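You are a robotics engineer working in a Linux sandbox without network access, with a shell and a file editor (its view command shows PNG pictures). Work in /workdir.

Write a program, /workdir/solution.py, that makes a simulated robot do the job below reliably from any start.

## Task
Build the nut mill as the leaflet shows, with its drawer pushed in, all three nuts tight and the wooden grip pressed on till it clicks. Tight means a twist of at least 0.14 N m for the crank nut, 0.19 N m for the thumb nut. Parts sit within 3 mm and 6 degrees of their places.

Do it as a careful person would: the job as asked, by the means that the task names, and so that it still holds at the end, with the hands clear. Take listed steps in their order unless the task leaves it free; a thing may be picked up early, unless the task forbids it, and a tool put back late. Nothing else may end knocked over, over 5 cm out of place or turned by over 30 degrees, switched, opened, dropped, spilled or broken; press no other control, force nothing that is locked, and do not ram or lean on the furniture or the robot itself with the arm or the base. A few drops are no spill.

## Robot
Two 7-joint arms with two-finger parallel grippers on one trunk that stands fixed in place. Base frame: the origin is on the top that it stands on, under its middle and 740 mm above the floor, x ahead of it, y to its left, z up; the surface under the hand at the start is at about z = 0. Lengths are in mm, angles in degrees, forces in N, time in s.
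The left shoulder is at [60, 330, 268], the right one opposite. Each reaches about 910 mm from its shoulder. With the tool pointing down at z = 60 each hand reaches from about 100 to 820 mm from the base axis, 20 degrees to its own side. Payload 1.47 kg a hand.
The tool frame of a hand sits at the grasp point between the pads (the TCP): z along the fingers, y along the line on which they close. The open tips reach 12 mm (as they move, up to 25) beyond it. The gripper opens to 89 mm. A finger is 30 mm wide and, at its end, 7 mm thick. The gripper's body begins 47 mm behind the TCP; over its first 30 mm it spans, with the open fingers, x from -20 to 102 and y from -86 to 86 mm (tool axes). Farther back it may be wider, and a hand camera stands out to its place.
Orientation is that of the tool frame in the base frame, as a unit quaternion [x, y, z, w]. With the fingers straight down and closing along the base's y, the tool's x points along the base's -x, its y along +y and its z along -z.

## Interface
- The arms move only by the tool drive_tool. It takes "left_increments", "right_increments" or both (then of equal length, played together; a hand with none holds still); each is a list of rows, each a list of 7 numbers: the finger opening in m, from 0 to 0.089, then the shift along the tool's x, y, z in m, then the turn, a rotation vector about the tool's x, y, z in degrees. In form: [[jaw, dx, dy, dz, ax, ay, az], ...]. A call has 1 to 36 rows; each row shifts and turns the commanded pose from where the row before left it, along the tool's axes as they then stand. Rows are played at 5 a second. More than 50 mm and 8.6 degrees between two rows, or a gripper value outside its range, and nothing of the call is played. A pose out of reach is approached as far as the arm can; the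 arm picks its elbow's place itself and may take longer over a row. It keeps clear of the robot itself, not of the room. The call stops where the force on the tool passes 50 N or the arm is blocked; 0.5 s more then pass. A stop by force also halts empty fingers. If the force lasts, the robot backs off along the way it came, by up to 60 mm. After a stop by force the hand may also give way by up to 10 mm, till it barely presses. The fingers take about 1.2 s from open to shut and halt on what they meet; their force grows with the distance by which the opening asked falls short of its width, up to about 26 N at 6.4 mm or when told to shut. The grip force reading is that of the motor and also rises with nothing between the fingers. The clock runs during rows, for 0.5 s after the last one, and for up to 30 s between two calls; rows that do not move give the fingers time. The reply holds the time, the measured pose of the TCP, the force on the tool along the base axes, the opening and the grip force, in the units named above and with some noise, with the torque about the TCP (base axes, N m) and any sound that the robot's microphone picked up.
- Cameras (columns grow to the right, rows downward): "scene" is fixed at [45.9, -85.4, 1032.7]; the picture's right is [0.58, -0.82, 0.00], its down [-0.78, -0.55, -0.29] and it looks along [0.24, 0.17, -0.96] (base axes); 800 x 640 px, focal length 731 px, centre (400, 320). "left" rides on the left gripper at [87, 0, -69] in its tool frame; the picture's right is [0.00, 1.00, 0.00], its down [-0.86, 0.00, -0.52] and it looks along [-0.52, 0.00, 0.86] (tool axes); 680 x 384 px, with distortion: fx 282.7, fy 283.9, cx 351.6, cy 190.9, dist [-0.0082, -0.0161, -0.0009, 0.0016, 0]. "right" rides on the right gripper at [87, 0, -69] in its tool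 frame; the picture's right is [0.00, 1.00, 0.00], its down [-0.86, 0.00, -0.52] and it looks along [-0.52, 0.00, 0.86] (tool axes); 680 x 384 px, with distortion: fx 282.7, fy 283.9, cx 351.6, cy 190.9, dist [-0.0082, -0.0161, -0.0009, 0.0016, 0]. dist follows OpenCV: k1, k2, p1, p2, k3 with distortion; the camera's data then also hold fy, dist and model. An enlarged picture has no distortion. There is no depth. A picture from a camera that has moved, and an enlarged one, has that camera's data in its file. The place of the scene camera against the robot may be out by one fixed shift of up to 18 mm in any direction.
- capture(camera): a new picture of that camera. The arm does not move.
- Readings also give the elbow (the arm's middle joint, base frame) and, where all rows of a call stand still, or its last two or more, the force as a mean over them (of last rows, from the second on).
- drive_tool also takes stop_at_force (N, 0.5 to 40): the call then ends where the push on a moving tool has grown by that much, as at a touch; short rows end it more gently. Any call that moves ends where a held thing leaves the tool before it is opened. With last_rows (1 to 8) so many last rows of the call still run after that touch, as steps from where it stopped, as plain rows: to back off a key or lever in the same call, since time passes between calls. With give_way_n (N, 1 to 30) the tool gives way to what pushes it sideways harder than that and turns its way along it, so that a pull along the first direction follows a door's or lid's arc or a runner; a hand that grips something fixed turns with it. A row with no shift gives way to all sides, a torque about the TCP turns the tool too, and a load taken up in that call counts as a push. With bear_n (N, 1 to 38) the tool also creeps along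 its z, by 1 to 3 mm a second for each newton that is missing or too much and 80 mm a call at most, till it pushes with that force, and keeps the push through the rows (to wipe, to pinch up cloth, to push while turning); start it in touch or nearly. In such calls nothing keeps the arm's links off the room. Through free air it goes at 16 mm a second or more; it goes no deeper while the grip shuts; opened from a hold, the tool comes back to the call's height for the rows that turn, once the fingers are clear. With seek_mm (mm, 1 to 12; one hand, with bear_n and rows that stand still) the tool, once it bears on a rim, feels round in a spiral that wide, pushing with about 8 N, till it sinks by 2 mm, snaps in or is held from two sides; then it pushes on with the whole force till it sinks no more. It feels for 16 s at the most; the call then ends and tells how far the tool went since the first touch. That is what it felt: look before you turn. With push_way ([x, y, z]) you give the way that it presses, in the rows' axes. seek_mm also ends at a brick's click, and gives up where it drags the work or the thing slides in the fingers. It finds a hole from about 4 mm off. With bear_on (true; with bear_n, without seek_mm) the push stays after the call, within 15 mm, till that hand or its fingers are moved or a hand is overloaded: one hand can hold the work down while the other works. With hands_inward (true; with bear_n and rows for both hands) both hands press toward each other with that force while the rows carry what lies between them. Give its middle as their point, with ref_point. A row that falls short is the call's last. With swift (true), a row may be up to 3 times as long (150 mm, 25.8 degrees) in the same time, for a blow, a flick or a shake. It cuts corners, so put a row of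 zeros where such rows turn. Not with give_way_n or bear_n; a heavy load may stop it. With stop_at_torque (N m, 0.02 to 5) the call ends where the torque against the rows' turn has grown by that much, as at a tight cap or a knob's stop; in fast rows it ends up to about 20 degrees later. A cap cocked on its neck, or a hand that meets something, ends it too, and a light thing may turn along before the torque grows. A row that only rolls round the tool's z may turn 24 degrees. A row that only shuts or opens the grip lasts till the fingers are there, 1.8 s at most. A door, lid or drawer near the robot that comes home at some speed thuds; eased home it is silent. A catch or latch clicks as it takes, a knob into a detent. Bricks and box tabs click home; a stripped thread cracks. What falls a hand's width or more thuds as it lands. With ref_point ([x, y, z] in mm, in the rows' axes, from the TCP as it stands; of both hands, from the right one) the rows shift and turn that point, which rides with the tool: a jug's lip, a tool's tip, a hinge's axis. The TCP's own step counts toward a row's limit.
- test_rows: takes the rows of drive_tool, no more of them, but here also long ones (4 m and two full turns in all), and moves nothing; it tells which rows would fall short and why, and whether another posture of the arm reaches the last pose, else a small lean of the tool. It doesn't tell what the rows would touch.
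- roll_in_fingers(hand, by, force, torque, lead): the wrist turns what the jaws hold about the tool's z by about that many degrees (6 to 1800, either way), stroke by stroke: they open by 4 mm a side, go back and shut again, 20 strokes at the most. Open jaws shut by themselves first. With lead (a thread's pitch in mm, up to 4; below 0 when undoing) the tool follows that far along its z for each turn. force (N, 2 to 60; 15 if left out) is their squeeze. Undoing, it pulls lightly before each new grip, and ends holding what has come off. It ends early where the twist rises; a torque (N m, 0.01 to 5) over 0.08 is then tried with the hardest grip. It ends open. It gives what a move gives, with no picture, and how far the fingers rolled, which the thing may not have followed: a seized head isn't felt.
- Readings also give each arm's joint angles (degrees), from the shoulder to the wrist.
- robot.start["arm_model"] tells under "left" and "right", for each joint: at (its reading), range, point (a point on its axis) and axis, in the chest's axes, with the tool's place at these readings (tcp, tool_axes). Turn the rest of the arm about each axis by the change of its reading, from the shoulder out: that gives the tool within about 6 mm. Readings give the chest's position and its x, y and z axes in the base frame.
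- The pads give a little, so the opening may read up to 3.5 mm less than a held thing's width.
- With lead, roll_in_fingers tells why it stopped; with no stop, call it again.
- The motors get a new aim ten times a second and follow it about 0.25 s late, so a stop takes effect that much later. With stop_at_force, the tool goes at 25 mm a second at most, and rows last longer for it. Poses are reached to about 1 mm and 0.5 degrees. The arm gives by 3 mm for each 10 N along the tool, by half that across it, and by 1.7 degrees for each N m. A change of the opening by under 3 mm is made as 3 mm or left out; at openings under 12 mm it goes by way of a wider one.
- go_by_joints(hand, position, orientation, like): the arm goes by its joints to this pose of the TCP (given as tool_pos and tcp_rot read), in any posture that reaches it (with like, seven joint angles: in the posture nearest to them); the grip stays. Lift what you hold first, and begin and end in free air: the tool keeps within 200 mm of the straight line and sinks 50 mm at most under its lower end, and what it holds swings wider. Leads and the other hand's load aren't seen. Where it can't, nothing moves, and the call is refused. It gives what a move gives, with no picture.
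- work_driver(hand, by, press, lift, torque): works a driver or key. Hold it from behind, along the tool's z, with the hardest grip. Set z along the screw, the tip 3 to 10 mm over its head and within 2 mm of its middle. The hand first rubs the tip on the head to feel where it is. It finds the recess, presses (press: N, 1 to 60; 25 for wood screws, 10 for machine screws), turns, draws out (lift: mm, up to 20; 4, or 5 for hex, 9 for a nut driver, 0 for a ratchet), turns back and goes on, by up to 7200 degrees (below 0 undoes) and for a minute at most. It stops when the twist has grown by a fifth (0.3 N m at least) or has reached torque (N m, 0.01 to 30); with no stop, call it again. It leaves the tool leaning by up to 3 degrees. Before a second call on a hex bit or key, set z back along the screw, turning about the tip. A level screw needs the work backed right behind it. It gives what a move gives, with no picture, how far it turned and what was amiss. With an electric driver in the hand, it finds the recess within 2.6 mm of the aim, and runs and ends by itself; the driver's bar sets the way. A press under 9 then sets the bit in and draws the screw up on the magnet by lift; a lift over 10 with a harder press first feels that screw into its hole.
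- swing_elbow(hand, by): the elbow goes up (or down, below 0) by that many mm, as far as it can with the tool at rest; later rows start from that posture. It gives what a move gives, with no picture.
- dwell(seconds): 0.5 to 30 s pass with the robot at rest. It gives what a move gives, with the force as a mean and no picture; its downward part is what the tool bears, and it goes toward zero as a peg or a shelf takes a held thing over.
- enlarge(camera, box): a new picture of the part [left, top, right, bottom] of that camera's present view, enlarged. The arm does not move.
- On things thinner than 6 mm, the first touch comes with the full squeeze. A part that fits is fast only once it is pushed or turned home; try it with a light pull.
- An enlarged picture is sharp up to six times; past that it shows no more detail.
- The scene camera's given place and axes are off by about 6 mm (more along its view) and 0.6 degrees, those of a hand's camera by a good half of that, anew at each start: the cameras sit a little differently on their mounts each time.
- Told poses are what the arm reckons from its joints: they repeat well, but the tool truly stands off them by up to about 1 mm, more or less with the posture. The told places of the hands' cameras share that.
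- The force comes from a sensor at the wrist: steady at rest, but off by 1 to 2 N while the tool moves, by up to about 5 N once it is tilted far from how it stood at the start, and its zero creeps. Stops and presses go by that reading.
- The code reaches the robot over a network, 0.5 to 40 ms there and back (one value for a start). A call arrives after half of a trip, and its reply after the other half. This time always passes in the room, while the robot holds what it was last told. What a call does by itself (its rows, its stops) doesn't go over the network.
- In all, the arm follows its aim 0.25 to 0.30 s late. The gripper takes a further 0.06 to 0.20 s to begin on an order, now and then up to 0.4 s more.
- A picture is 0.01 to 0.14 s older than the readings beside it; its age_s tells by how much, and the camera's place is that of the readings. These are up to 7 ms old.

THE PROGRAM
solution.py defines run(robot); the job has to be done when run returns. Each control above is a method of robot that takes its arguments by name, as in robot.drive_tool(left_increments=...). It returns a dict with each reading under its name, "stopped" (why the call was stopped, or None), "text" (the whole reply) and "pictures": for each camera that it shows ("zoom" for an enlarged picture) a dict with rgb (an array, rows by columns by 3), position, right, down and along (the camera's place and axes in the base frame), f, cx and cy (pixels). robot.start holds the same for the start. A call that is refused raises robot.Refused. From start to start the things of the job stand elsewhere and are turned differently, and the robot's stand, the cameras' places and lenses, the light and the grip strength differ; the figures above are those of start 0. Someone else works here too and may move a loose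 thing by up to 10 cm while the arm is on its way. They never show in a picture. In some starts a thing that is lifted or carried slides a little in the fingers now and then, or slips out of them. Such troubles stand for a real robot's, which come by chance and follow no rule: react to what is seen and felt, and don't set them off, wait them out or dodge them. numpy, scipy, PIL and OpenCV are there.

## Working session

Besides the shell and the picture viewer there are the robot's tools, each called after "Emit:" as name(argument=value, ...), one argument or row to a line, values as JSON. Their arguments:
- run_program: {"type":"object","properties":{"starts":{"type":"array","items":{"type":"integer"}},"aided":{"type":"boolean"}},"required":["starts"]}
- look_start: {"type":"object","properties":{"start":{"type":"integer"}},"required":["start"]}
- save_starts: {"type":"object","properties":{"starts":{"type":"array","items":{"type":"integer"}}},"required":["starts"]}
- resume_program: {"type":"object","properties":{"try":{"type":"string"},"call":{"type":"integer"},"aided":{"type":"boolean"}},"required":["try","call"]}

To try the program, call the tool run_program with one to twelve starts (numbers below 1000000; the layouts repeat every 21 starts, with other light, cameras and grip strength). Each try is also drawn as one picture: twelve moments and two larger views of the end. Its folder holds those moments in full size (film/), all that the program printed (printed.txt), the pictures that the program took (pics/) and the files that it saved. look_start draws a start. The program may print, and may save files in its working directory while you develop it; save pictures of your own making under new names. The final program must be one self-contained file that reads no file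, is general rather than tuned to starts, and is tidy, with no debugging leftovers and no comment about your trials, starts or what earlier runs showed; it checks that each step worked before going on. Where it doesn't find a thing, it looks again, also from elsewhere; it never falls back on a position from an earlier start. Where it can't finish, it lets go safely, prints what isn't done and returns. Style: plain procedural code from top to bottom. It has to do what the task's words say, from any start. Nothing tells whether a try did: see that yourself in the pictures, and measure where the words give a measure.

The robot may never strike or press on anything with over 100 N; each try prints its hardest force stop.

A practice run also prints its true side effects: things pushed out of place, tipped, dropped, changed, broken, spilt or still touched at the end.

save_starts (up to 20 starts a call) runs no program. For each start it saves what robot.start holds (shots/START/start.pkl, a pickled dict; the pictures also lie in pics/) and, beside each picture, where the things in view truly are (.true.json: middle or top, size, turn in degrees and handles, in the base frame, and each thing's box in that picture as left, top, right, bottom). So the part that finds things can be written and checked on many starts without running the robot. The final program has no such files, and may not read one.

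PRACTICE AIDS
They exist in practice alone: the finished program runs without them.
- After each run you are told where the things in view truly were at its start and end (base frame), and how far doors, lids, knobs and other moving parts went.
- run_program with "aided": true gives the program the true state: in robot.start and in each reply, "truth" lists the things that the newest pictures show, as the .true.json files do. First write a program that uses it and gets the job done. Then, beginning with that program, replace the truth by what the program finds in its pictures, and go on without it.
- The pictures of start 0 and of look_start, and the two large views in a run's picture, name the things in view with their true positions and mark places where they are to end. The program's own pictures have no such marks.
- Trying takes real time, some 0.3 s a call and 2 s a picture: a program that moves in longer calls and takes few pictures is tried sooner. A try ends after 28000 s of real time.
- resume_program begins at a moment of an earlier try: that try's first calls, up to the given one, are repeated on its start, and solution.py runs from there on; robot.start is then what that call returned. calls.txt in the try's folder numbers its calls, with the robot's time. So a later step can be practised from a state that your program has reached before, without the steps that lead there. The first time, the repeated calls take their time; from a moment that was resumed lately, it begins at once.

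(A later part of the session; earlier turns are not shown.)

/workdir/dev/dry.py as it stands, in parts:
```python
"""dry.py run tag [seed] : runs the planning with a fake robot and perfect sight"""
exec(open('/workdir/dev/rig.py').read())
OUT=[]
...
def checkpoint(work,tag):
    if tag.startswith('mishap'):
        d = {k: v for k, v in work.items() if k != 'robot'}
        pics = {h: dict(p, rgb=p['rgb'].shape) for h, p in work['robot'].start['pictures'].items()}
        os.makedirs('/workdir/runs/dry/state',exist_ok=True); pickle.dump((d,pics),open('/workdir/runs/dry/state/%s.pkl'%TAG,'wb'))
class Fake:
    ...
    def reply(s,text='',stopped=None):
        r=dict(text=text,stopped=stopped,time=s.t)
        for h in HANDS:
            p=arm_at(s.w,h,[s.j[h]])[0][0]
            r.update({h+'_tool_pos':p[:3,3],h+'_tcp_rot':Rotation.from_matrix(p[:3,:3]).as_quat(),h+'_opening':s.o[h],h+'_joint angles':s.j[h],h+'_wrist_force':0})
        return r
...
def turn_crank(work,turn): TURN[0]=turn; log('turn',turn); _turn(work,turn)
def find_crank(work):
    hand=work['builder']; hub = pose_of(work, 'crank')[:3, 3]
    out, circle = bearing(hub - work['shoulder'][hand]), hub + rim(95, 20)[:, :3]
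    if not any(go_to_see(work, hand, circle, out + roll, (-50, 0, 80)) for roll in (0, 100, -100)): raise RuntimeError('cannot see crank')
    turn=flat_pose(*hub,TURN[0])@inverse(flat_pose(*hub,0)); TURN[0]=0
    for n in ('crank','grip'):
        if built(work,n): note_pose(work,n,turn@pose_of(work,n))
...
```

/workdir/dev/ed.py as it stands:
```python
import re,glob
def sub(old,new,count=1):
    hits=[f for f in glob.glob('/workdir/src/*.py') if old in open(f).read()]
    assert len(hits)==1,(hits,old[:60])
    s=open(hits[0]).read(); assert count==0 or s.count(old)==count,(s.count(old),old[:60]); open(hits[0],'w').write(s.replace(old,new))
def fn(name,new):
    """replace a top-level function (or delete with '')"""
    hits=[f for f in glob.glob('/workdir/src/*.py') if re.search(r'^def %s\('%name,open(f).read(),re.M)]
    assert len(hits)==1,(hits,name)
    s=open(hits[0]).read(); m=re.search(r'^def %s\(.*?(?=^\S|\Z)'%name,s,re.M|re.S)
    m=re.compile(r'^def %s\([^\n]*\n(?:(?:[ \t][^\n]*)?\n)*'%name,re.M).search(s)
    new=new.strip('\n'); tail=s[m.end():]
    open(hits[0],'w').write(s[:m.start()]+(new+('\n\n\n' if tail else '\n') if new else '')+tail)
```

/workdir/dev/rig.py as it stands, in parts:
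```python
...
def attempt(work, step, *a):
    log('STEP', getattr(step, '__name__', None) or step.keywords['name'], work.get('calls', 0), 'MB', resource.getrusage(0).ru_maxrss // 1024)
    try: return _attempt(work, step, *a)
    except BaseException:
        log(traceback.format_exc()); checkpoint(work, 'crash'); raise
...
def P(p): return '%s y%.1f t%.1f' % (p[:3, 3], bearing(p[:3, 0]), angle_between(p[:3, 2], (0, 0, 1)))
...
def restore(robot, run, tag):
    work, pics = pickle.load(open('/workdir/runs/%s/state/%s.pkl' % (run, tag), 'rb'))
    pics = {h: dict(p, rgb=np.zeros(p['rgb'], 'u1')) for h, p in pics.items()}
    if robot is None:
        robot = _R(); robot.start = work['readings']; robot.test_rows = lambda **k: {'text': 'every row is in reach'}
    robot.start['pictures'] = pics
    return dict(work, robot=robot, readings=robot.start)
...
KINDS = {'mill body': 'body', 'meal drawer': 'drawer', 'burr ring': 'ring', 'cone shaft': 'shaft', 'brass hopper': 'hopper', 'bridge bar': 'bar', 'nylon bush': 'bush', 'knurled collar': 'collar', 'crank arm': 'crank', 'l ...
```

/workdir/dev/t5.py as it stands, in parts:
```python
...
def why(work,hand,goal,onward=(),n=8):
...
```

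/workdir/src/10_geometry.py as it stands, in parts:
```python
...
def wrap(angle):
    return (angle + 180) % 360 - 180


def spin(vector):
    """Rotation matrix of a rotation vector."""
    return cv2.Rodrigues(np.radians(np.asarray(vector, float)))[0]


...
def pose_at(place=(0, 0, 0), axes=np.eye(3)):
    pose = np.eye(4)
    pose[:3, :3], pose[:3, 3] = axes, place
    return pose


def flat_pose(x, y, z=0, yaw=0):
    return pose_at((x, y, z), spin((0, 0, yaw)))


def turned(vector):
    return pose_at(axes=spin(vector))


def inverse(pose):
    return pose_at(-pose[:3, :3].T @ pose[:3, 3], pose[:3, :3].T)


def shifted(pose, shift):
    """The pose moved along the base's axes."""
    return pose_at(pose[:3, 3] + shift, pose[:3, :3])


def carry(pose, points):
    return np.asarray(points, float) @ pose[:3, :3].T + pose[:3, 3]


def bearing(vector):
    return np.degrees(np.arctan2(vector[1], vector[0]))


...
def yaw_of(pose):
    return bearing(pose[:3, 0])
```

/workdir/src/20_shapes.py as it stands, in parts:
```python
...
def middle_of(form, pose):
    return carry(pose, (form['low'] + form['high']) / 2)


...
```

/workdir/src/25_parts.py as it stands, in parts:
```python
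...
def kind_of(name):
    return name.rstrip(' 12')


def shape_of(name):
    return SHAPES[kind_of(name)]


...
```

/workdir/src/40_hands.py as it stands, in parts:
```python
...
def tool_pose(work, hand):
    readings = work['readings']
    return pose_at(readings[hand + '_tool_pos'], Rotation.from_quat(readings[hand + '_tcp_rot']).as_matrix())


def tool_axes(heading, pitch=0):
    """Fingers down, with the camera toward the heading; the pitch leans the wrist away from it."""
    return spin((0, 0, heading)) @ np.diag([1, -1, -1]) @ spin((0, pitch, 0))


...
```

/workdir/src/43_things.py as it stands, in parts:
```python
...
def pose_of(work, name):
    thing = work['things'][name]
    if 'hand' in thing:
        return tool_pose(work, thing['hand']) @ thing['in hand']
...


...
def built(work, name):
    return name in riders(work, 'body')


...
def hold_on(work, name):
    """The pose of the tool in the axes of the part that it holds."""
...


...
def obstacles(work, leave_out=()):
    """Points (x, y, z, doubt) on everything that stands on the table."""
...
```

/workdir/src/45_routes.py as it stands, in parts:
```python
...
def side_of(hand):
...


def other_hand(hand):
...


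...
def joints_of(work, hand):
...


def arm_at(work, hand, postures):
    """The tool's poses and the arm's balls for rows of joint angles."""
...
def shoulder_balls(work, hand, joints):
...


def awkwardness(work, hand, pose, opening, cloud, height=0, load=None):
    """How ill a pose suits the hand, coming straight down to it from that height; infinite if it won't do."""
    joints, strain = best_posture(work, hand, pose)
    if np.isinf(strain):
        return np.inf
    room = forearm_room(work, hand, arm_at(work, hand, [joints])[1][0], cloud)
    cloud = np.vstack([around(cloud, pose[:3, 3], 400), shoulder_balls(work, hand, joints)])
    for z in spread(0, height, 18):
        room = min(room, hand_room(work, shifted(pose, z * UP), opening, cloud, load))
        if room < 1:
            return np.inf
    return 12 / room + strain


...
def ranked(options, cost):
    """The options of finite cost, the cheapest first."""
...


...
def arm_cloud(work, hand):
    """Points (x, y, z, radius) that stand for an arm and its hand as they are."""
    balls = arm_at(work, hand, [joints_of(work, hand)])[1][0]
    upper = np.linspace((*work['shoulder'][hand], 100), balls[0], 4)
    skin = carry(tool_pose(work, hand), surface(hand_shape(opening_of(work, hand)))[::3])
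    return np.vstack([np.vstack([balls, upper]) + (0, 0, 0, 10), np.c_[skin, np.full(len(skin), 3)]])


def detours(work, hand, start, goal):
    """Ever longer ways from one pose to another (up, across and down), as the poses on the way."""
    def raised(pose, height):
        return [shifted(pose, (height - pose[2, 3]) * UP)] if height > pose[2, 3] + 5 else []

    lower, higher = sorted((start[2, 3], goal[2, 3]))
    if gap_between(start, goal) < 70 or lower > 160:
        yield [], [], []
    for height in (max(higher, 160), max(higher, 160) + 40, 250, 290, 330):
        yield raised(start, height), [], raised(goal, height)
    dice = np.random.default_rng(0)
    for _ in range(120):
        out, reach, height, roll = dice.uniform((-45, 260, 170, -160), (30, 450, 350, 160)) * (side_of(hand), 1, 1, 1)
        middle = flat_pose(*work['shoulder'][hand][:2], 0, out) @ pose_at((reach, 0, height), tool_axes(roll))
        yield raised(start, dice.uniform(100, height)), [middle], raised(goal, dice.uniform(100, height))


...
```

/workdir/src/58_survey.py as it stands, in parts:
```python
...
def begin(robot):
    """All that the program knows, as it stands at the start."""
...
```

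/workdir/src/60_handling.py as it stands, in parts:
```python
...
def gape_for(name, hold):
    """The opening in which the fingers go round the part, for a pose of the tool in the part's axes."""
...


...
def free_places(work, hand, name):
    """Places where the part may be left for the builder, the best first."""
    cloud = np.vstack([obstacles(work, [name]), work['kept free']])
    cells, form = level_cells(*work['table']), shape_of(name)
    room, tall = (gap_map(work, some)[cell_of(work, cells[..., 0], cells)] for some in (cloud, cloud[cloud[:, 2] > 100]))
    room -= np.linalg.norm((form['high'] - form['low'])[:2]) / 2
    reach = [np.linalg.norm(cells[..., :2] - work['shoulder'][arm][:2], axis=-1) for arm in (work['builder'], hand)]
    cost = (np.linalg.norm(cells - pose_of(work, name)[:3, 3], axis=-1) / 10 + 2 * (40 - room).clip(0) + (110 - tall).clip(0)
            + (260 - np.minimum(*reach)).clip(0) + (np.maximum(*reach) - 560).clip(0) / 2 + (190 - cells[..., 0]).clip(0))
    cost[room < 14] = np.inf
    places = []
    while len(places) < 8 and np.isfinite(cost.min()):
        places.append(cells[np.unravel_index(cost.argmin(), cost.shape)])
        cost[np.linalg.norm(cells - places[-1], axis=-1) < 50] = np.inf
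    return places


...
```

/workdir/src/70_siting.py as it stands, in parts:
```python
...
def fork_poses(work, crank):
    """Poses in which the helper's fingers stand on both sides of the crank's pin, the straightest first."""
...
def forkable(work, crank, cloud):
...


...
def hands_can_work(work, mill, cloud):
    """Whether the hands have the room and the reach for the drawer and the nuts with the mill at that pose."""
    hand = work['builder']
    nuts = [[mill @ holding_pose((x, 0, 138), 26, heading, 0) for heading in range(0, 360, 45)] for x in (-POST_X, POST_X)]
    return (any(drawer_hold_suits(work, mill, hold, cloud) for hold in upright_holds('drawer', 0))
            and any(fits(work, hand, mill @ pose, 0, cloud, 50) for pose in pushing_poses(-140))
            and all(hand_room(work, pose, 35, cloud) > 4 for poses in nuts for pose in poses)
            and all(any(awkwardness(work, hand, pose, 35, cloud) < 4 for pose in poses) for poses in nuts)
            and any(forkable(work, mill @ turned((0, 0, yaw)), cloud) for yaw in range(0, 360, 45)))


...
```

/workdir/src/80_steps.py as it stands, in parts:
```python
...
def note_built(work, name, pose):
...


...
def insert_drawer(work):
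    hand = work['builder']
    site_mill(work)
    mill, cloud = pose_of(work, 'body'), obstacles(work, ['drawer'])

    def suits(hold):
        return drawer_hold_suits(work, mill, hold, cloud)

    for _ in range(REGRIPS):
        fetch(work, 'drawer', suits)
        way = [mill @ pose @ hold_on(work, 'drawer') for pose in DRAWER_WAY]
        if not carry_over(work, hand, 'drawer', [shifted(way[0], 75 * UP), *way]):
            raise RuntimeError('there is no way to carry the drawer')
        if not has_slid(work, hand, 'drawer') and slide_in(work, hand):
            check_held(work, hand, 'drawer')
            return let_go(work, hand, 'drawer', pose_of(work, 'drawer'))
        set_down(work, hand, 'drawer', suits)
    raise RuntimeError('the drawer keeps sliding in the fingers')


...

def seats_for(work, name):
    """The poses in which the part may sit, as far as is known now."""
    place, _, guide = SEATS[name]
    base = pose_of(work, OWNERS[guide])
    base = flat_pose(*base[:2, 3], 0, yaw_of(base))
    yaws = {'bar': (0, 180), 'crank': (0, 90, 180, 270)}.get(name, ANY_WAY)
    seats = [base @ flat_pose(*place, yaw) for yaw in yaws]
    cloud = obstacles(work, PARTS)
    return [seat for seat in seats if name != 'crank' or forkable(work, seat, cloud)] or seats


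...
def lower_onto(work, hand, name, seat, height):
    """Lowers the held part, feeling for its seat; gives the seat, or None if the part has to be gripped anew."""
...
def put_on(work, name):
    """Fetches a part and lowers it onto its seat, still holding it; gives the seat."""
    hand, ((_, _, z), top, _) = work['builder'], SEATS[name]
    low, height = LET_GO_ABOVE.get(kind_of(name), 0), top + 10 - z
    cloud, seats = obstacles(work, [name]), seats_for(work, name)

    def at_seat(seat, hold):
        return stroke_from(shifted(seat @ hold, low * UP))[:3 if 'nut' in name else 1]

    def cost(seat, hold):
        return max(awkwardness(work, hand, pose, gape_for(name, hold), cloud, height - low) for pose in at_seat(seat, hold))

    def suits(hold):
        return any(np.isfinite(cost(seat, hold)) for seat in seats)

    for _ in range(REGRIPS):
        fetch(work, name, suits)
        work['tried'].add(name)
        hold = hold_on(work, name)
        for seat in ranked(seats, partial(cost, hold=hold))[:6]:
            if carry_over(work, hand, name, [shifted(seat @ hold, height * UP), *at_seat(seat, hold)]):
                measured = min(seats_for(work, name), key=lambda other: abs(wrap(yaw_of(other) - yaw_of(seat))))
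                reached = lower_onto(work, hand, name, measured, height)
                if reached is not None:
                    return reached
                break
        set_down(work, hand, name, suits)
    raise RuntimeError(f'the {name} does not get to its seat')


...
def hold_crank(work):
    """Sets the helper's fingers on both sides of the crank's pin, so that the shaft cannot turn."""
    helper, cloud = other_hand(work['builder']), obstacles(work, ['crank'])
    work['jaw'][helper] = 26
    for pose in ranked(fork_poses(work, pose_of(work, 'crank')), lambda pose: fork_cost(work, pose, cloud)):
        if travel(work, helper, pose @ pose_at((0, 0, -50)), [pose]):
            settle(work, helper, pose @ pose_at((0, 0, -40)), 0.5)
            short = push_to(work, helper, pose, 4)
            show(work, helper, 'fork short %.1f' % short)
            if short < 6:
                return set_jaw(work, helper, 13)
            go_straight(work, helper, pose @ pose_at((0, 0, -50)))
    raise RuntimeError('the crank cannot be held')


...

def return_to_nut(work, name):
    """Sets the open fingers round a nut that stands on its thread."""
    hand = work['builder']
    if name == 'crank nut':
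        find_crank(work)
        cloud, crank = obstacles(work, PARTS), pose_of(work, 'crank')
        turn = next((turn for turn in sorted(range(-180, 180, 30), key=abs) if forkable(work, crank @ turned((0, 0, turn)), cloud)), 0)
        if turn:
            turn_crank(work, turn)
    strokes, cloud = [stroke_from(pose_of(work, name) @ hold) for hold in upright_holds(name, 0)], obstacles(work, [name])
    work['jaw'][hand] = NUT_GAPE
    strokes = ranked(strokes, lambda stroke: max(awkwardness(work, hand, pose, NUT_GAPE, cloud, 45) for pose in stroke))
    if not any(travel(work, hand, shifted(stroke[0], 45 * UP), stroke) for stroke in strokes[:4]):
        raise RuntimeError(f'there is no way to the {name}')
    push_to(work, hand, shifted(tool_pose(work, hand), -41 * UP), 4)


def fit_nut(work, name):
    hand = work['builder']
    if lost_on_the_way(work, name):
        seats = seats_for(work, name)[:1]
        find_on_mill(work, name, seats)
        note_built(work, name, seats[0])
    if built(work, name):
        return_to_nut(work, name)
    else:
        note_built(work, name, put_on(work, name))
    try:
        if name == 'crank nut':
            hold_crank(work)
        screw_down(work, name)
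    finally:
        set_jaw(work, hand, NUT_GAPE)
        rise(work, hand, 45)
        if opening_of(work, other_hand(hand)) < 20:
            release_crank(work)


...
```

```bash
cd /workdir && cat > /tmp/e3.py <<'EOF'
import sys; sys.path.insert(0,'/workdir/dev')
from ed import *
fn('fork_poses', '''
def forks(work, crank, cloud):
    """The poses, each after its cost, in which the helper's fingers stand on both sides of the crank's pin."""
    helper, pin = other_hand(work['builder']), carry(crank, (CRANK_THROW, 0, 0))
    shoulder, options = work['shoulder'][helper], []
    for aside in (0, -15, 15, -30, 30):
        heading = yaw_of(crank) + 180 + aside
        if abs(wrap(heading - bearing(pin - shoulder))) < 55:
            pose = pose_at((*pin[:2], 189.5), tool_axes(heading, 80)) @ pose_at((0, 0, -6))
            folded = max(240 - np.linalg.norm((carry(pose, (0, 0, -300)) - shoulder)[:2]), 0)
            cost = max(awkwardness(work, helper, pose @ pose_at((0, 0, back)), 26, cloud) for back in (0, -50))
            options.append((cost + folded / 40 + abs(aside) / 40, pose))
    return ranked(options, lambda option: option[0])
''')
fn('fork_cost', '''
def fork_cost(work, crank, cloud):
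    return min((cost for cost, _ in forks(work, crank, cloud)), default=np.inf)
''')
fn('forkable','')
sub("and any(forkable(work, mill @ turned((0, 0, yaw)), cloud) for yaw in range(0, 360, 45)))", "and any(fork_cost(work, mill @ turned((0, 0, yaw)), cloud) < 5 for yaw in range(0, 360, 30)))")
fn('seats_for', '''
def base_for(work, name):
    """The axes that the part's seat is told in, as far as they are known now."""
    owner = pose_of(work, OWNERS[SEATS[name][2]])
    return flat_pose(*owner[:2, 3], 0, yaw_of(owner))


def seats_for(work, name):
    """The poses in which the part may sit."""
    yaws = {'bar': (0, 180), 'crank': (0, 90, 180, 270)}.get(name, ANY_WAY)
    return [base_for(work, name) @ flat_pose(*SEATS[name][0], yaw) for yaw in yaws]
''')
sub("""    cloud, seats = obstacles(work, [name]), seats_for(work, name)

    def at_seat""", """    cloud = obstacles(work, [name])

    def at_seat""")
sub("""        return max(awkwardness(work, hand, pose, gape_for(name, hold), cloud, height - low) for pose in at_seat(seat, hold))
""", """        later = min(fork_cost(work, seat, cloud), 10) if name == 'crank' else 0
        return later + max(awkwardness(work, hand, pose, gape_for(name, hold), cloud, height - low) for pose in at_seat(seat, hold))
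""")
sub("        return any(np.isfinite(cost(seat, hold)) for seat in seats)\n", "        return any(np.isfinite(cost(seat, hold)) for seat in seats_for(work, name))\n")
sub("""        hold = hold_on(work, name)
        for seat in ranked(seats, partial(cost, hold=hold))[:6]:""", """        hold, base = hold_on(work, name), base_for(work, name)
        for seat in ranked(seats_for(work, name), partial(cost, hold=hold))[:6]:""")
sub("""                measured = min(seats_for(work, name), key=lambda other: abs(wrap(yaw_of(other) - yaw_of(seat))))
                reached = lower_onto(work, hand, name, measured, height)
""", """                reached = lower_onto(work, hand, name, base_for(work, name) @ inverse(base) @ seat, height)
""")
sub("    for pose in ranked(fork_poses(work, pose_of(work, 'crank')), lambda pose: fork_cost(work, pose, cloud)):\n", "    for _, pose in forks(work, pose_of(work, 'crank'), cloud):\n")
sub("""    hand = work['builder']
    if name == 'crank nut':
        find_crank(work)
        cloud, crank = obstacles(work, PARTS), pose_of(work, 'crank')
        turn = next((turn for turn in sorted(range(-180, 180, 30), key=abs) if forkable(work, crank @ turned((0, 0, turn)), cloud)), 0)
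        if turn:
            turn_crank(work, turn)
""", """    hand = work['builder']
""")
sub("def return_to_nut(work, name):", '''def ready_crank(work):
    """Turns the crank to where the helper can hold it, unless it stands well and has not been tried there."""
    find_crank(work)
    cloud, crank = obstacles(work, PARTS), pose_of(work, 'crank')

    def cost(turn):
        bother = abs(turn) / 200 if turn else 3 if built(work, 'crank nut') else -2.5
        return fork_cost(work, flat_pose(*crank[:2, 3], 0, yaw_of(crank) + turn), cloud) + bother

    turn = min(sorted(range(-180, 180, 20), key=abs), key=cost)
    if turn:
        turn_crank(work, turn)


def return_to_nut(work, name):''')
sub("""        note_built(work, name, seats[0])
    if built(work, name):
        return_to_nut""", """        note_built(work, name, seats[0])
    if name == 'crank nut':
        ready_crank(work)
    if built(work, name):
        return_to_nut""")
sub("""    dice = np.random.default_rng(0)
    for _ in range(120):
        out, reach, height, roll = dice.uniform((-45, 260, 170, -160), (30, 450, 350, 160)) * (side_of(hand), 1, 1, 1)
        middle = flat_pose(*work['shoulder'][hand][:2], 0, out) @ pose_at((reach, 0, height), tool_axes(roll))
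        yield""", """    dice, shoulder = np.random.default_rng(0), flat_pose(*work['shoulder'][hand][:2])
    for end in (None, goal, None, start) * 45:
        out, reach, height, roll = dice.uniform((-45, 260, 170, -160), (30, 450, 350, 160)) * (side_of(hand), 1, 1, 1)
        own = end is not None and flat_pose(0, 0, 0, -bearing((end - shoulder)[:3, 3])) @ end
        middle = shoulder @ turned((0, 0, out)) @ pose_at((reach, 0, height), tool_axes(roll) if end is None else own[:3, :3])
        yield""")
EOF
python /tmp/e3.py && python dev/lint.py; python dev/dry.py 035_start0 step1; tail -22 dev/dry/035_start0.txt | cut -c1-200
```

```text
unused [] dups set() lines 2470
At 419 s: the grip does not get to its seat.
035_start0 OK missing [] sim 471 cpu 212 moved ['grip', 'grip', 'grip', 'grip', 'grip', 'grip'] drags 0 noroute 79 slow ['grip 156', 'grip 33'] []
   no route left [384.6  36.  285.7] y-86.5 t180.0
#520 set down grip short -4.0 t416 [ 190.  -210.    39.7] h-75 F 0 op 25.649800619092474 cpu178
MISHAP the grip does not get to its seat
STEP make_safe 522 MB 98
STEP grip 523 MB 98
   no route left [ 190.  -210.    89.4] y-75.0 t180.0
   no route left [ 190.  -210.    89.4] y-90.0 t180.0
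   no route left [ 190.  -210.    89.4] y-60.0 t180.0
#535 gripped grip t437 [ 190.  -210.    43.7] h-45 F 0 op 25.649800619092503 cpu199
   no route left [313.4  14.  251.7] y-41.5 t180.0
   no route left [293.6  -8.5 285.7] y-41.5 t180.0
   peek [-60.   0.  -6.]
#544 down grip short -2.0 t446 [358.4 -25.7 211.7] h-71 F 0 op 25.649800619092503 cpu211
STEP press_grip 546 MB 98
   #550 drive_tool: heard: snap
#550 pressed -0.0 t453 [358.4 -25.7 203. ] h-45 F 0 op 0.0 cpu211
STEP point_crank 551 MB 98
turn 30.000000000000085
#560 turned 30 None t465 [395.7 -13.2 212.7] h-45 F 0 op 0.0 cpu212
STEP park 564 MB 98
   no route left [320. 560. 300.] y40.0 t180.0
STEP park 565 MB 98
```

```bash
cd /workdir && awk '/STEP grip/{f=1} f' dev/dry/035_start0.txt | head -24 | cut -c1-200; cat > /tmp/t.py <<'EOF'
exec(open('/workdir/dev/t5.py').read())
work=restore(None,'dry','035_start0')
work['jaw']['left']=35
print(P(tool_pose(work,'right')),joints_of(work,'right'))
p=pose_at((190,-210,89.4),tool_axes(-75)); why(work,'left',p,[shifted(p,-45*UP)],6)
EOF
python /tmp/t.py
```

```text
STEP grip 430 MB 97
   no route left [ 175.6 -306.4   80.4] y9.8 t165.0
   no route left [ 181.4 -305.4   80.4] y9.8 t165.0
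   no route left [ 180.5 -305.5   77.2] y9.8 t180.0
   no route left [ 175.6 -306.4   80.4] y9.8 t165.0
   no route left [ 181.4 -305.4   80.4] y9.8 t165.0
   no route left [ 175.6 -306.4   80.4] y9.8 t165.0
   no route left [ 181.4 -305.4   80.4] y9.8 t165.0
   no route left [ 180.5 -305.5   77.2] y9.8 t180.0
   no route left [ 181.4 -305.4   80.4] y9.8 t165.0
   no route left [ 175.6 -306.4   80.4] y9.8 t165.0
#441 gripped grip t331 [ 177.  -306.1   33.1] h10 F 0 op 25.713826049622 cpu66
#453 set down grip short -4.0 t344 [ 190.  -195.4   26.2] h-90 F 0 op 25.713826049622 cpu69
   no route left [ 190.  -215.    89.4] y-75.0 t180.0
   no route left [ 190.  -215.    89.4] y-90.0 t180.0
   no route left [ 190.  -215.    89.4] y-60.0 t180.0
#467 gripped grip t364 [ 190.  -215.    43.7] h-45 F 0 op 25.64980061909249 cpu98
   no route left [313.4  14.  251.7] y-41.5 t180.0
   no route left [293.6  -8.5 285.7] y-41.5 t180.0
   no route left [339.3  31.2 251.7] y-71.5 t180.0
   no route left [367.8  40.7 285.7] y-71.5 t180.0
   no route left [299.6 -13.8 251.7] y-11.5 t180.0
   no route left [293.6 -43.2 285.7] y-11.5 t180.0
   no route left [325.2  24.3 251.7] y-56.5 t180.0
[ 320. -560.  300.] y-40.0 t180.0 [-41.5 -25.7   0.  129.7   0.   76.   -1.5]
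from [ 190.  -210.    89.4] y-75.0 t180.0 [ 65.7  26.1  11.9 106.6  -7.   48.    6.2] 
to [ 190.  -210.    89.4] y-75.0 t180.0 [ 65.1  26.2  12.6 106.6  -7.5  48.    6.5] 10
[(array([ 190. , -210. ,   89.4]), np.float64(7.189294822498908)), (array([ 190. , -210. ,   89.4]), np.float64(7.179354716171204))]
  [] 0 1 [ 7.2 25.   6.2] [ 190.  -210.    89.4] y-75.0 t180.0
  [np.float64(160.0), np.float64(160.0)] 7 16 [ 2.8 25.   7.6] [ 190. -210.  160.] y-75.0 t180.0
  [np.float64(200.0), np.float64(200.0)] 8 24 [-0.1 25.   7.9] [ 190.3 -212.6  172.1] y-75.0 t179.8
  [np.float64(250.0), np.float64(250.0)] 8 33 [-3.3 25.   8.1] [ 190.9 -217.3  178.7] y-75.0 t179.6
  [np.float64(290.0), np.float64(290.0)] 10 40 [-6.2 25.   8.7] [ 191.7 -221.8  198.2] y-75.0 t179.6
  [np.float64(330.0), np.float64(330.0)] 11 45 [-10.   25.    9.3] [ 192.5 -227.6  218.5] y-75.1 t179.7
```

```bash
cd /workdir && cat > /tmp/e4.py <<'EOF'
import sys; sys.path.insert(0,'/workdir/dev')
from ed import *
sub('''def awkwardness(work,''', '''def upper_arm(work, hand):
    """Balls (x, y, z, radius) that fill an arm from its shoulder to its elbow, as it stands."""
    return np.linspace((*work['shoulder'][hand], 110), (*work['readings'][hand + '_elbow'], 68), 4)


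def awkwardness(work,''')
sub("shoulder_balls(work, hand, joints)])\n    for z in", "shoulder_balls(work, hand, joints), upper_arm(work, other_hand(hand))])\n    for z in")
sub("""    upper = np.linspace((*work['shoulder'][hand], 100), balls[0], 4)
""", "")
sub("np.vstack([np.vstack([balls, upper]) + (0, 0, 0, 10), np.c_", "np.vstack([upper_arm(work, hand), balls + (0, 0, 0, 10), np.c_")
sub("""    reach = [np.linalg.norm(cells[..., :2] - work['shoulder'][arm][:2], axis=-1) for arm in (work['builder'], hand)]
""", """    reach = {arm: np.linalg.norm(cells[..., :2] - work['shoulder'][arm][:2], axis=-1) for arm in HANDS}
""")
sub("""            + (260 - np.minimum(*reach)).clip(0) + (np.maximum(*reach) - 560).clip(0) / 2 + (190 - cells[..., 0]).clip(0))""",
"""            + (260 - np.minimum(*reach.values())).clip(0) + (np.maximum(reach[hand], reach[work['builder']]) - 560).clip(0) / 2
            + (190 - cells[..., 0]).clip(0))""")
sub("""    for end in (None, goal, None, start) * 45:
        out, reach, height, roll = dice.uniform((-45, 260, 170, -160), (30, 450, 350, 160)) * (side_of(hand), 1, 1, 1)
        own = end is not None and flat_pose(0, 0, 0, -bearing((end - shoulder)[:3, 3])) @ end
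        middle = shoulder @ turned((0, 0, out)) @ pose_at((reach, 0, height), tool_axes(roll) if end is None else own[:3, :3])
""", """    leans = [spin((0, 0, -bearing((end - shoulder)[:3, 3]))) @ end[:3, :3] for end in (start, goal)]
    for choice in (2, 1, 2, 0) * 45:
        out, reach, height, roll = dice.uniform((-45, 260, 170, -160), (30, 450, 350, 160)) * (side_of(hand), 1, 1, 1)
        middle = shoulder @ turned((0, 0, out)) @ pose_at((reach, 0, height), [*leans, tool_axes(roll)][choice])
""")
EOF
python /tmp/e4.py && python dev/lint.py; python - <<'EOF'
s=open('/workdir/dev/dry.py').read()
s=s.replace("h+'_wrist_force':0}","h+'_wrist_force':0,h+'_elbow':arm_at(s.w,h,[s.j[h]])[1][0][0,:3]}")
open('/workdir/dev/dry.py','w').write(s)
EOF
python dev/dry.py 035_start0 step1; cat > solution.py <<'EOF'
exec(open('/workdir/dev/rig.py').read())
def run(robot):
    work=begin(robot)
    attempt(work,survey); checkpoint(work,'survey')
    miss=[n for n in PARTS if n not in work['things']]
    print('missing',miss)
EOF
```

```text
unused [] dups set() lines 2475
035_start0 OK missing [] sim 387 cpu 43 moved ['grip'] drags 0 noroute 4 slow ['grip 24'] []
```

```bash
cd /workdir && cat > solution.py <<'EOF'
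exec(open('/workdir/dev/rig.py').read())
TR={}
_keep=keep
def keep(work,v,tag=''):
    for o in work.get('truth',()):
        if o['name'] in KINDS: TR[(KINDS[o['name']],*np.round(np.array(o['centre'])/3))]=np.array(o['centre'])
    return _keep(work,v,tag)
def run(robot):
    work=begin(robot)
    attempt(work,survey); checkpoint(work,'survey')
    miss=[n for n in PARTS if n not in work['things']]
    err={n:min([np.linalg.norm((c-middle_of(shape_of(n),pose_of(work,n)))[:2]) for k,c in TR.items() if k[0]==kind_of(n)],default=-1) for n in (*PARTS,'body','board') if n in work['things']}
    print('missing',miss,'off',{n:round(float(e),1) for n,e in err.items() if e>2.5 or e<0},'cpu %.0f'%time.process_time())
EOF
```

```text
(no output)
```

Emit:
run_program(
  starts=[22,25,26,27,28,29,30],
  aided=true,
)

```text
start 22: the program ran to its end; ended at 75 s after 87 calls; force stops 0; side effects: none; picture: runs/038_start22/film.png
truly, at the start (base frame, mm): mill body middle [400.0, 69.0, 73.0], turned -90.0 degrees; meal drawer middle [139.0, 16.0, 19.0], turned -121.0 degrees; burr ring middle [382.0, 413.0, 12.0], turned 6.0 degrees; cone shaft middle [416.0, -132.0, 73.0], turned -94.0 degrees; brass hopper middle [459.0, 239.0, 26.0], turned -153.0 degrees; bridge bar middle [371.0, -129.0, 23.0], turned -94.0 degrees; nylon bush middle [279.0, 98.0, 5.0], turned 134.0 degrees; knurled collar middle [296.0, 44.0, 8.0], turned -115.0 degrees; crank arm middle [569.0, -222.0, 19.0], turned 24.0 degrees; long spacer middle [475.0, -86.0, 30.0], turned -174.0 degrees; long spacer middle [478.0, 357.0, 30.0], turned -60.0 degrees; wooden grip middle [187.0, -75.0, 12.0], turned 176.0 degrees; crank nut middle [415.0, -257.0, 9.0], turned 102.0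 degrees; thumb nut middle [68.0, -140.0, 9.0], turned 77.0 degrees; thumb nut middle [514.0, 64.0, 9.0], turned -132.0 degrees; leaflet middle [647.0, 60.0, 135.0], turned -90.0 degrees
truly, at the end (base frame, mm): mill body middle [400.0, 69.0, 73.0], turned -90.0 degrees; meal drawer middle [139.0, 16.0, 19.0], turned -121.0 degrees; burr ring middle [382.0, 413.0, 12.0], turned 6.0 degrees; cone shaft middle [416.0, -132.0, 73.0], turned -94.0 degrees; brass hopper middle [459.0, 239.0, 26.0], turned -153.0 degrees; bridge bar middle [371.0, -129.0, 23.0], turned -94.0 degrees; nylon bush middle [279.0, 98.0, 5.0], turned 134.0 degrees; knurled collar middle [296.0, 44.0, 8.0], turned -115.0 degrees; crank arm middle [569.0, -222.0, 19.0], turned 24.0 degrees; long spacer middle [475.0, -86.0, 30.0], turned -174.0 degrees; long spacer middle [478.0, 357.0, 30.0], turned -60.0 degrees; crank nut middle [415.0, -257.0, 9.0], turned 102.0 degrees; thumb nut middle [68.0, -140.0, 9.0], turned 77.0 degrees; thumb nut middle [514.0, 64.0, 9.0], turned -132.0 degrees; kulfi mould middle [321.0, -530.0, 43.0], turned 90.0 degrees; kulfi mould middle [243.0, -530.0, 43.0], turned 90.0 degrees
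missing [] off {} cpu 51

start 25: the program ran to its end; ended at 75 s after 98 calls; force stops 0; side effects: none; picture: runs/038_start25/film.png
truly, at the start (base frame, mm): mill body middle [454.0, 489.0, 73.0], turned 97.0 degrees; meal drawer middle [245.0, 627.0, 19.0], turned -90.0 degrees; burr ring middle [211.0, 397.0, 12.0], turned 32.0 degrees; cone shaft middle [507.0, 237.0, 73.0], turned -92.0 degrees; brass hopper middle [398.0, 712.0, 26.0], turned -176.0 degrees; bridge bar middle [462.0, 238.0, 23.0], turned -92.0 degrees; nylon bush middle [155.0, 270.0, 5.0], turned -21.0 degrees; knurled collar middle [258.0, 289.0, 8.0], turned 68.0 degrees; crank arm middle [535.0, 141.0, 22.0], turned -60.0 degrees; long spacer middle [249.0, 710.0, 30.0], turned -112.0 degrees; long spacer middle [513.0, 621.0, 30.0], turned 171.0 degrees; wooden grip middle [215.0, 107.0, 12.0], turned 97.0 degrees; crank nut middle [284.0, 338.0, 9.0], turned -24.0 degrees; thumb nut middle [207.0, 523.0, 9.0], turned -69.0 degrees; thumb nut middle [311.0, 478.0, 9.0], turned 18.0 degrees; kulfi mould middle [321.0, 26.0, 43.0], turned 90.0 degrees
truly, at the end (base frame, mm): mill body middle [454.0, 489.0, 73.0], turned 97.0 degrees; meal drawer middle [245.0, 627.0, 19.0], turned -90.0 degrees; burr ring middle [211.0, 397.0, 12.0], turned 32.0 degrees; cone shaft middle [507.0, 237.0, 73.0], turned -92.0 degrees; brass hopper middle [398.0, 712.0, 26.0], turned -176.0 degrees; bridge bar middle [462.0, 238.0, 23.0], turned -92.0 degrees; nylon bush middle [155.0, 270.0, 5.0], turned -21.0 degrees; knurled collar middle [258.0, 289.0, 8.0], turned 68.0 degrees; crank arm middle [535.0, 141.0, 22.0], turned -60.0 degrees; long spacer middle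 [249.0, 710.0, 30.0], turned -112.0 degrees; long spacer middle [513.0, 621.0, 30.0], turned 171.0 degrees; wooden grip middle [215.0, 107.0, 12.0], turned 97.0 degrees; crank nut middle [284.0, 338.0, 9.0], turned -24.0 degrees; thumb nut middle [207.0, 523.0, 9.0], turned -69.0 degrees; thumb nut middle [311.0, 478.0, 9.0], turned 18.0 degrees; bamboo stick middle [428.0, -505.0, 74.0], turned 90.0 degrees
missing [] off {'board': -1.0} cpu 53

start 26: the program ran to its end; ended at 75 s after 97 calls; force stops 0; side effects: none; picture: runs/038_start26/film.png
truly, at the start (base frame, mm): mill body middle [443.0, 494.0, 73.0], turned 101.0 degrees; meal drawer middle [311.0, 735.0, 19.0], turned -74.0 degrees; burr ring middle [304.0, 592.0, 12.0], turned 175.0 degrees; cone shaft middle [464.0, 283.0, 73.0], turned -96.0 degrees; brass hopper middle [452.0, 742.0, 26.0], turned -64.0 degrees; bridge bar middle [419.0, 288.0, 23.0], turned -96.0 degrees; nylon bush middle [301.0, 511.0, 5.0], turned 166.0 degrees; knurled collar middle [234.0, 210.0, 8.0], turned 53.0 degrees; crank arm middle [192.0, 531.0, 16.0], turned 83.0 degrees; long spacer middle [426.0, 618.0, 30.0], turned -157.0 degrees; long spacer middle [415.0, 843.0, 30.0], turned 175.0 degrees; wooden grip middle [166.0, 424.0, 12.0], turned 136.0 degrees; crank nut middle [254.0, 271.0, 9.0], turned 140.0 degrees; thumb nut middle [279.0, 455.0, 9.0], turned 20.0 degrees; thumb nut middle [320.0, 247.0, 9.0], turned 79.0 degrees; kulfi mould middle [321.0, 26.0, 43.0], turned 90.0 degrees
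truly, at the end (base frame, mm): mill body middle [443.0, 494.0, 73.0], turned 101.0 degrees; meal drawer middle [311.0, 735.0, 19.0], turned -74.0 degrees; burr ring middle [304.0, 592.0, 12.0], turned 175.0 degrees; cone shaft middle [464.0, 283.0, 73.0], turned -96.0 degrees; brass hopper middle [452.0, 742.0, 26.0], turned -64.0 degrees; bridge bar middle [419.0, 288.0, 23.0], turned -96.0 degrees; nylon bush middle [301.0, 511.0, 5.0], turned 166.0 degrees; knurled collar middle [234.0, 210.0, 8.0], turned 53.0 degrees; crank arm middle [192.0, 531.0, 16.0], turned 83.0 degrees; long spacer middle [426.0, 618.0, 30.0], turned -157.0 degrees; long spacer middle [415.0, 843.0, 30.0], turned 175.0 degrees; wooden grip middle [166.0, 424.0, 12.0], turned 136.0 degrees; crank nut middle [254.0, 271.0, 9.0], turned 140.0 degrees; thumb nut middle [279.0, 455.0, 9.0], turned 20.0 degrees; thumb nut middle [320.0, 247.0, 9.0], turned 79.0 degrees; bamboo stick middle [428.0, -505.0, 74.0], turned 90.0 degrees
missing [] off {'hopper': 3.3} cpu 55

start 27: the program ran to its end; ended at 74 s after 98 calls; force stops 0; side effects: none; picture: runs/038_start27/film.png
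truly, at the start (base frame, mm): mill body middle [402.0, 348.0, 73.0], turned -92.0 degrees; meal drawer middle [278.0, 593.0, 19.0], turned -152.0 degrees; burr ring middle [281.0, 364.0, 12.0], turned -156.0 degrees; cone shaft middle [477.0, 135.0, 73.0], turned -92.0 degrees; brass hopper middle [469.0, 620.0, 26.0], turned 144.0 degrees; bridge bar middle [432.0, 137.0, 23.0], turned -92.0 degrees; nylon bush middle [509.0, 318.0, 5.0], turned -42.0 degrees; knurled collar middle [636.0, 89.0, 8.0], turned 138.0 degrees; crank arm middle [264.0, 130.0, 16.0], turned -12.0 degrees; long spacer middle [217.0, 395.0, 30.0], turned 130.0 degrees; long spacer middle [328.0, 743.0, 30.0], turned 70.0 degrees; wooden grip middle [183.0, 37.0, 12.0], turned -168.0 degrees; crank nut middle [262.0, 299.0, 9.0], turned 23.0 degrees; thumb nut middle [165.0, 284.0, 9.0], turned -70.0 degrees; thumb nut middle [303.0, 209.0, 9.0], turned -35.0 degrees; kulfi mould middle [321.0, -74.0, 43.0], turned 90.0 degrees
truly, at the end (base frame, mm): mill body middle [402.0, 348.0, 73.0], turned -92.0 degrees; meal drawer middle [278.0, 593.0, 19.0], turned -152.0 degrees; burr ring middle [281.0, 364.0, 12.0], turned -156.0 degrees; cone shaft middle [477.0, 135.0, 73.0], turned -92.0 degrees; brass hopper middle [469.0, 620.0, 26.0], turned 144.0 degrees; bridge bar middle [432.0, 137.0, 23.0], turned -92.0 degrees; nylon bush middle [509.0, 318.0, 5.0], turned -42.0 degrees; knurled collar middle [636.0, 89.0, 8.0], turned 138.0 degrees; crank arm middle [264.0, 130.0, 16.0], turned -12.0 degrees; long spacer middle [217.0, 395.0, 30.0], turned 130.0 degrees; long spacer middle [328.0, 743.0, 30.0], turned 70.0 degrees; wooden grip middle [183.0, 37.0, 12.0], turned -168.0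 degrees; crank nut middle [262.0, 299.0, 9.0], turned 23.0 degrees; thumb nut middle [165.0, 284.0, 9.0], turned -70.0 degrees; thumb nut middle [303.0, 209.0, 9.0], turned -35.0 degrees; bamboo stick middle [428.0, -605.0, 74.0], turned 90.0 degrees
missing [] off {'spacer 2': 3.7} cpu 58

start 28: the program ran to its end; ended at 67 s after 85 calls; force stops 0; side effects: none; picture: runs/038_start28/film.png
truly, at the start (base frame, mm): mill body middle [230.0, 471.0, 73.0], turned -158.0 degrees; meal drawer middle [567.0, 710.0, 19.0], turned 113.0 degrees; burr ring middle [408.0, 396.0, 12.0], turned 109.0 degrees; cone shaft middle [437.0, 193.0, 73.0], turned -89.0 degrees; brass hopper middle [180.0, 724.0, 26.0], turned 175.0 degrees; bridge bar middle [392.0, 191.0, 23.0], turned -89.0 degrees; nylon bush middle [257.0, 164.0, 5.0], turned 116.0 degrees; knurled collar middle [193.0, 162.0, 8.0], turned 128.0 degrees; crank arm middle [483.0, 111.0, 21.0], turned 145.0 degrees; long spacer middle [420.0, 737.0, 30.0], turned 121.0 degrees; long spacer middle [461.0, 546.0, 30.0], turned 148.0 degrees; wooden grip middle [270.0, 70.0, 20.0], turned 123.0 degrees; crank nut middle [80.0, 188.0, 9.0], turned 15.0 degrees; thumb nut middle [409.0, 503.0, 9.0], turned 55.0 degrees; thumb nut middle [271.0, 347.0, 9.0], turned -131.0 degrees; leaflet middle [597.0, 410.0, 135.0], turned -90.0 degrees
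truly, at the end (base frame, mm): mill body middle [230.0, 471.0, 73.0], turned -158.0 degrees; meal drawer middle [567.0, 710.0, 19.0], turned 113.0 degrees; burr ring middle [408.0, 396.0, 12.0], turned 109.0 degrees; cone shaft middle [437.0, 193.0, 73.0], turned -89.0 degrees; brass hopper middle [180.0, 724.0, 26.0], turned 175.0 degrees; bridge bar middle [392.0, 191.0, 23.0], turned -89.0 degrees; nylon bush middle [257.0, 164.0, 5.0], turned 116.0 degrees; knurled collar middle [193.0, 162.0, 8.0], turned 128.0 degrees; crank arm middle [483.0, 111.0, 21.0], turned 145.0 degrees; long spacer middle [420.0, 737.0, 30.0], turned 121.0 degrees; long spacer middle [461.0, 546.0, 30.0], turned 148.0 degrees; wooden grip middle [270.0, 70.0, 20.0], turned 123.0 degrees; crank nut middle [80.0, 188.0, 9.0], turned 15.0 degrees; thumb nut middle [409.0, 503.0, 9.0], turned 55.0 degrees; thumb nut middle [271.0, 347.0, 9.0], turned -131.0 degrees; leaflet middle [597.0, -330.0, 135.0], turned -90.0 degrees
missing [] off {'body': 7.8, 'board': -1.0} cpu 51

start 29: the program ran to its end; ended at 73 s after 89 calls; force stops 0; side effects: none; picture: runs/038_start29/film.png
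truly, at the start (base frame, mm): mill body middle [346.0, 58.0, 73.0], turned -20.0 degrees; meal drawer middle [169.0, 98.0, 19.0], turned 7.0 degrees; burr ring middle [311.0, 396.0, 12.0], turned -158.0 degrees; cone shaft middle [463.0, -168.0, 73.0], turned -93.0 degrees; brass hopper middle [571.0, 375.0, 26.0], turned -37.0 degrees; bridge bar middle [418.0, -165.0, 23.0], turned -93.0 degrees; nylon bush middle [419.0, 219.0, 5.0], turned -148.0 degrees; knurled collar middle [206.0, -101.0, 8.0], turned -82.0 degrees; crank arm middle [477.0, 126.0, 16.0], turned -83.0 degrees; long spacer middle [318.0, 248.0, 30.0], turned 156.0 degrees; long spacer middle [431.0, 175.0, 30.0], turned -105.0 degrees; wooden grip middle [490.0, 8.0, 12.0], turned 127.0 degrees; crank nut middle [210.0, -21.0, 9.0], turned 159.0 degrees; thumb nut middle [319.0, -244.0, 9.0], turned -36.0 degrees; thumb nut middle [247.0, -202.0, 9.0], turned -21.0 degrees; parts board middle [421.0, -165.0, 9.0], turned -93.0 degrees
truly, at the end (base frame, mm): mill body middle [346.0, 58.0, 73.0], turned -20.0 degrees; meal drawer middle [169.0, 98.0, 19.0], turned 7.0 degrees; burr ring middle [311.0, 396.0, 12.0], turned -158.0 degrees; cone shaft middle [463.0, -168.0, 73.0], turned -93.0 degrees; brass hopper middle [571.0, 375.0, 26.0], turned -37.0 degrees; bridge bar middle [418.0, -165.0, 23.0], turned -93.0 degrees; nylon bush middle [419.0, 219.0, 5.0], turned -148.0 degrees; knurled collar middle [206.0, -101.0, 8.0], turned -82.0 degrees; crank arm middle [477.0, 126.0, 16.0], turned -83.0 degrees; long spacer middle [318.0, 248.0, 30.0], turned 156.0 degrees; long spacer middle [431.0, 175.0, 30.0], turned -105.0 degrees; wooden grip middle [490.0, 8.0, 12.0], turned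 127.0 degrees; crank nut middle [210.0, -21.0, 9.0], turned 159.0 degrees; thumb nut middle [319.0, -244.0, 9.0], turned -36.0 degrees; thumb nut middle [247.0, -202.0, 9.0], turned -21.0 degrees; kulfi mould middle [321.0, -530.0, 43.0], turned 90.0 degrees
missing [] off {} cpu 55

start 30: the program ran to its end; ended at 110 s after 98 calls; force stops 0; side effects: none; picture: runs/038_start30/film.png
truly, at the start (base frame, mm): mill body middle [445.0, 173.0, 73.0], turned -84.0 degrees; meal drawer middle [289.0, 378.0, 19.0], turned 163.0 degrees; burr ring middle [149.0, 455.0, 12.0], turned 40.0 degrees; cone shaft middle [448.0, -31.0, 73.0], turned -84.0 degrees; brass hopper middle [497.0, 426.0, 26.0], turned -54.0 degrees; bridge bar middle [403.0, -36.0, 23.0], turned -84.0 degrees; nylon bush middle [177.0, 189.0, 5.0], turned -70.0 degrees; knurled collar middle [265.0, 81.0, 8.0], turned 174.0 degrees; crank arm middle [208.0, 52.0, 28.0], turned 29.0 degrees; long spacer middle [334.0, 120.0, 30.0], turned -77.0 degrees; long spacer middle [402.0, 304.0, 30.0], turned 147.0 degrees; wooden grip middle [153.0, -48.0, 12.0], turned -118.0 degrees; crank nut middle [298.0, -92.0, 9.0], turned -69.0 degrees; thumb nut middle [175.0, 35.0, 9.0], turned 56.0 degrees; thumb nut middle [339.0, 238.0, 9.0], turned 11.0 degrees; parts board middle [406.0, -35.0, 9.0], turned -84.0 degrees
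truly, at the end (base frame, mm): mill body middle [445.0, 173.0, 73.0], turned -84.0 degrees; meal drawer middle [289.0, 378.0, 19.0], turned 163.0 degrees; burr ring middle [149.0, 455.0, 12.0], turned 40.0 degrees; cone shaft middle [448.0, -31.0, 73.0], turned -84.0 degrees; brass hopper middle [497.0, 426.0, 26.0], turned -54.0 degrees; bridge bar middle [403.0, -36.0, 23.0], turned -84.0 degrees; nylon bush middle [177.0, 189.0, 5.0], turned -70.0 degrees; knurled collar middle [265.0, 81.0, 8.0], turned 174.0 degrees; crank arm middle [208.0, 52.0, 28.0], turned 29.0 degrees; long spacer middle [334.0, 120.0, 30.0], turned -77.0 degrees; long spacer middle [402.0, 304.0, 30.0], turned 147.0 degrees; wooden grip middle [153.0, -48.0, 12.0], turned -118.0 degrees; crank nut middle [298.0, -92.0, 9.0], turned -69.0 degrees; thumb nut middle [175.0, 35.0, 9.0], turned 56.0 degrees; thumb nut middle [339.0, 238.0, 9.0], turned 11.0 degrees; parts board middle [406.0, -35.0, 9.0], turned -84.0 degrees
missing ['thumb nut 2'] off {} cpu 58
```

```bash
cd /workdir && (for s in 22 25 26 27 28 29 30; do python dev/dry.py 038_start$s survey; done > /tmp/a.txt 2>&1 &) ; grep -v 'no route\|refused' runs/038_start28/log.txt | cut -c1-200 | head -30; grep -h 'found crank \[' runs/038*/log.txt; grep -v 'no route\|refused' runs/038_start30/log.txt | tail -6 | cut -c1-200
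```

```text
STEP survey 0 MB 92
   found body [249.3 478.3   0. ] y23.5 t0.0 0.11
   found board [393.8 193.    0. ] y-88.2 t0.0 0.21
   leaflet [596. 409.   0.] y0.4 t0.0 0.15872411768584446 103.0
   leaflet [ 598.  -319.2   -0. ] y0.4 t0.0 0.1370596562159841 72.0
   leaflet [596.5 409.6   0. ] y0.3 t0.0 0.20008099442326505 116.0
   leaflet [ 595.9 -326.2    0. ] y-0.1 t0.0 0.33264652156279345 77.0
   front 1 3.8560605
   lens [  -2.3  -39.7 -107.5] [  -1.6  -35.2 -106.8] body [236.8 474.8   0. ] y-157.2 t0.0 table [-100. -765.  700.  865.]
   still there bar 0.59 0.06652348203225555
   still there shaft 0.48 0.15694935090644227
   found crank [512.   90.5   1. ] y145.0 t6.4 0.58
   found collar [193.7 162.4   0. ] y-0.0 t0.0 0.49
   found grip [271.2  70.   -0. ] y-0.0 t0.0 0.47
   found spacer 1 [461.2 546.2   0. ] y-0.0 t0.0 0.43
   found bush [257.4 164.5  -0. ] y0.0 t0.0 0.43
   found spacer 2 [419.9 737.3  -0. ] y0.0 t0.0 0.43
   found ring [408.2 397.    0. ] y-0.0 t0.0 0.41
   found crank nut [ 80.3 188.2  -0. ] y0.0 t0.0 0.41
   found thumb nut 1 [271.3 347.5   0. ] y-0.0 t0.0 0.41
   found thumb nut 2 [408.8 503.9   0. ] y0.0 t0.0 0.35
   found hopper [179.5 724.4   0. ] y0.0 t0.0 0.35
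   found drawer [567.2 711.2   0. ] y113.6 t0.0 0.24
CHECKPOINT survey call 85
   found crank [ 534.4 -237.9    4.7] y24.1 t5.1 0.54
   found crank [514.4 173.9  10.9] y-59.8 t7.3 0.54
   found crank [187.8 494.5   0.2] y83.5 t0.1 0.67
   found crank [227.8 137.7   1.3] y-12.0 t0.9 0.42
   found crank [512.   90.5   1. ] y145.0 t6.4 0.58
   found crank [471.6 162.4   0.2] y-82.6 t0.2 0.53
   found crank [172.9  31.4  20.8] y28.8 t14.2 0.54
   found crank nut [297.8 -92.4   0. ] y-0.0 t0.0 0.36
   found thumb nut 1 [339.8 236.6  -0. ] y-0.0 t0.0 0.32
   found hopper [496.2 425.4   0. ] y-0.0 t0.0 0.31
   measure thumb nut 2 [173.5  35.3  -0. ] y-0.0 t0.0 moved [-1.7  1.3  0. ] 0.0 score ['0.08']
   measure thumb nut 2 [173.5  35.4   0. ] y-0.0 t0.0 moved [-1.9  1.4  0. ] 0.0 score ['0.08']
CHECKPOINT survey call 98
```

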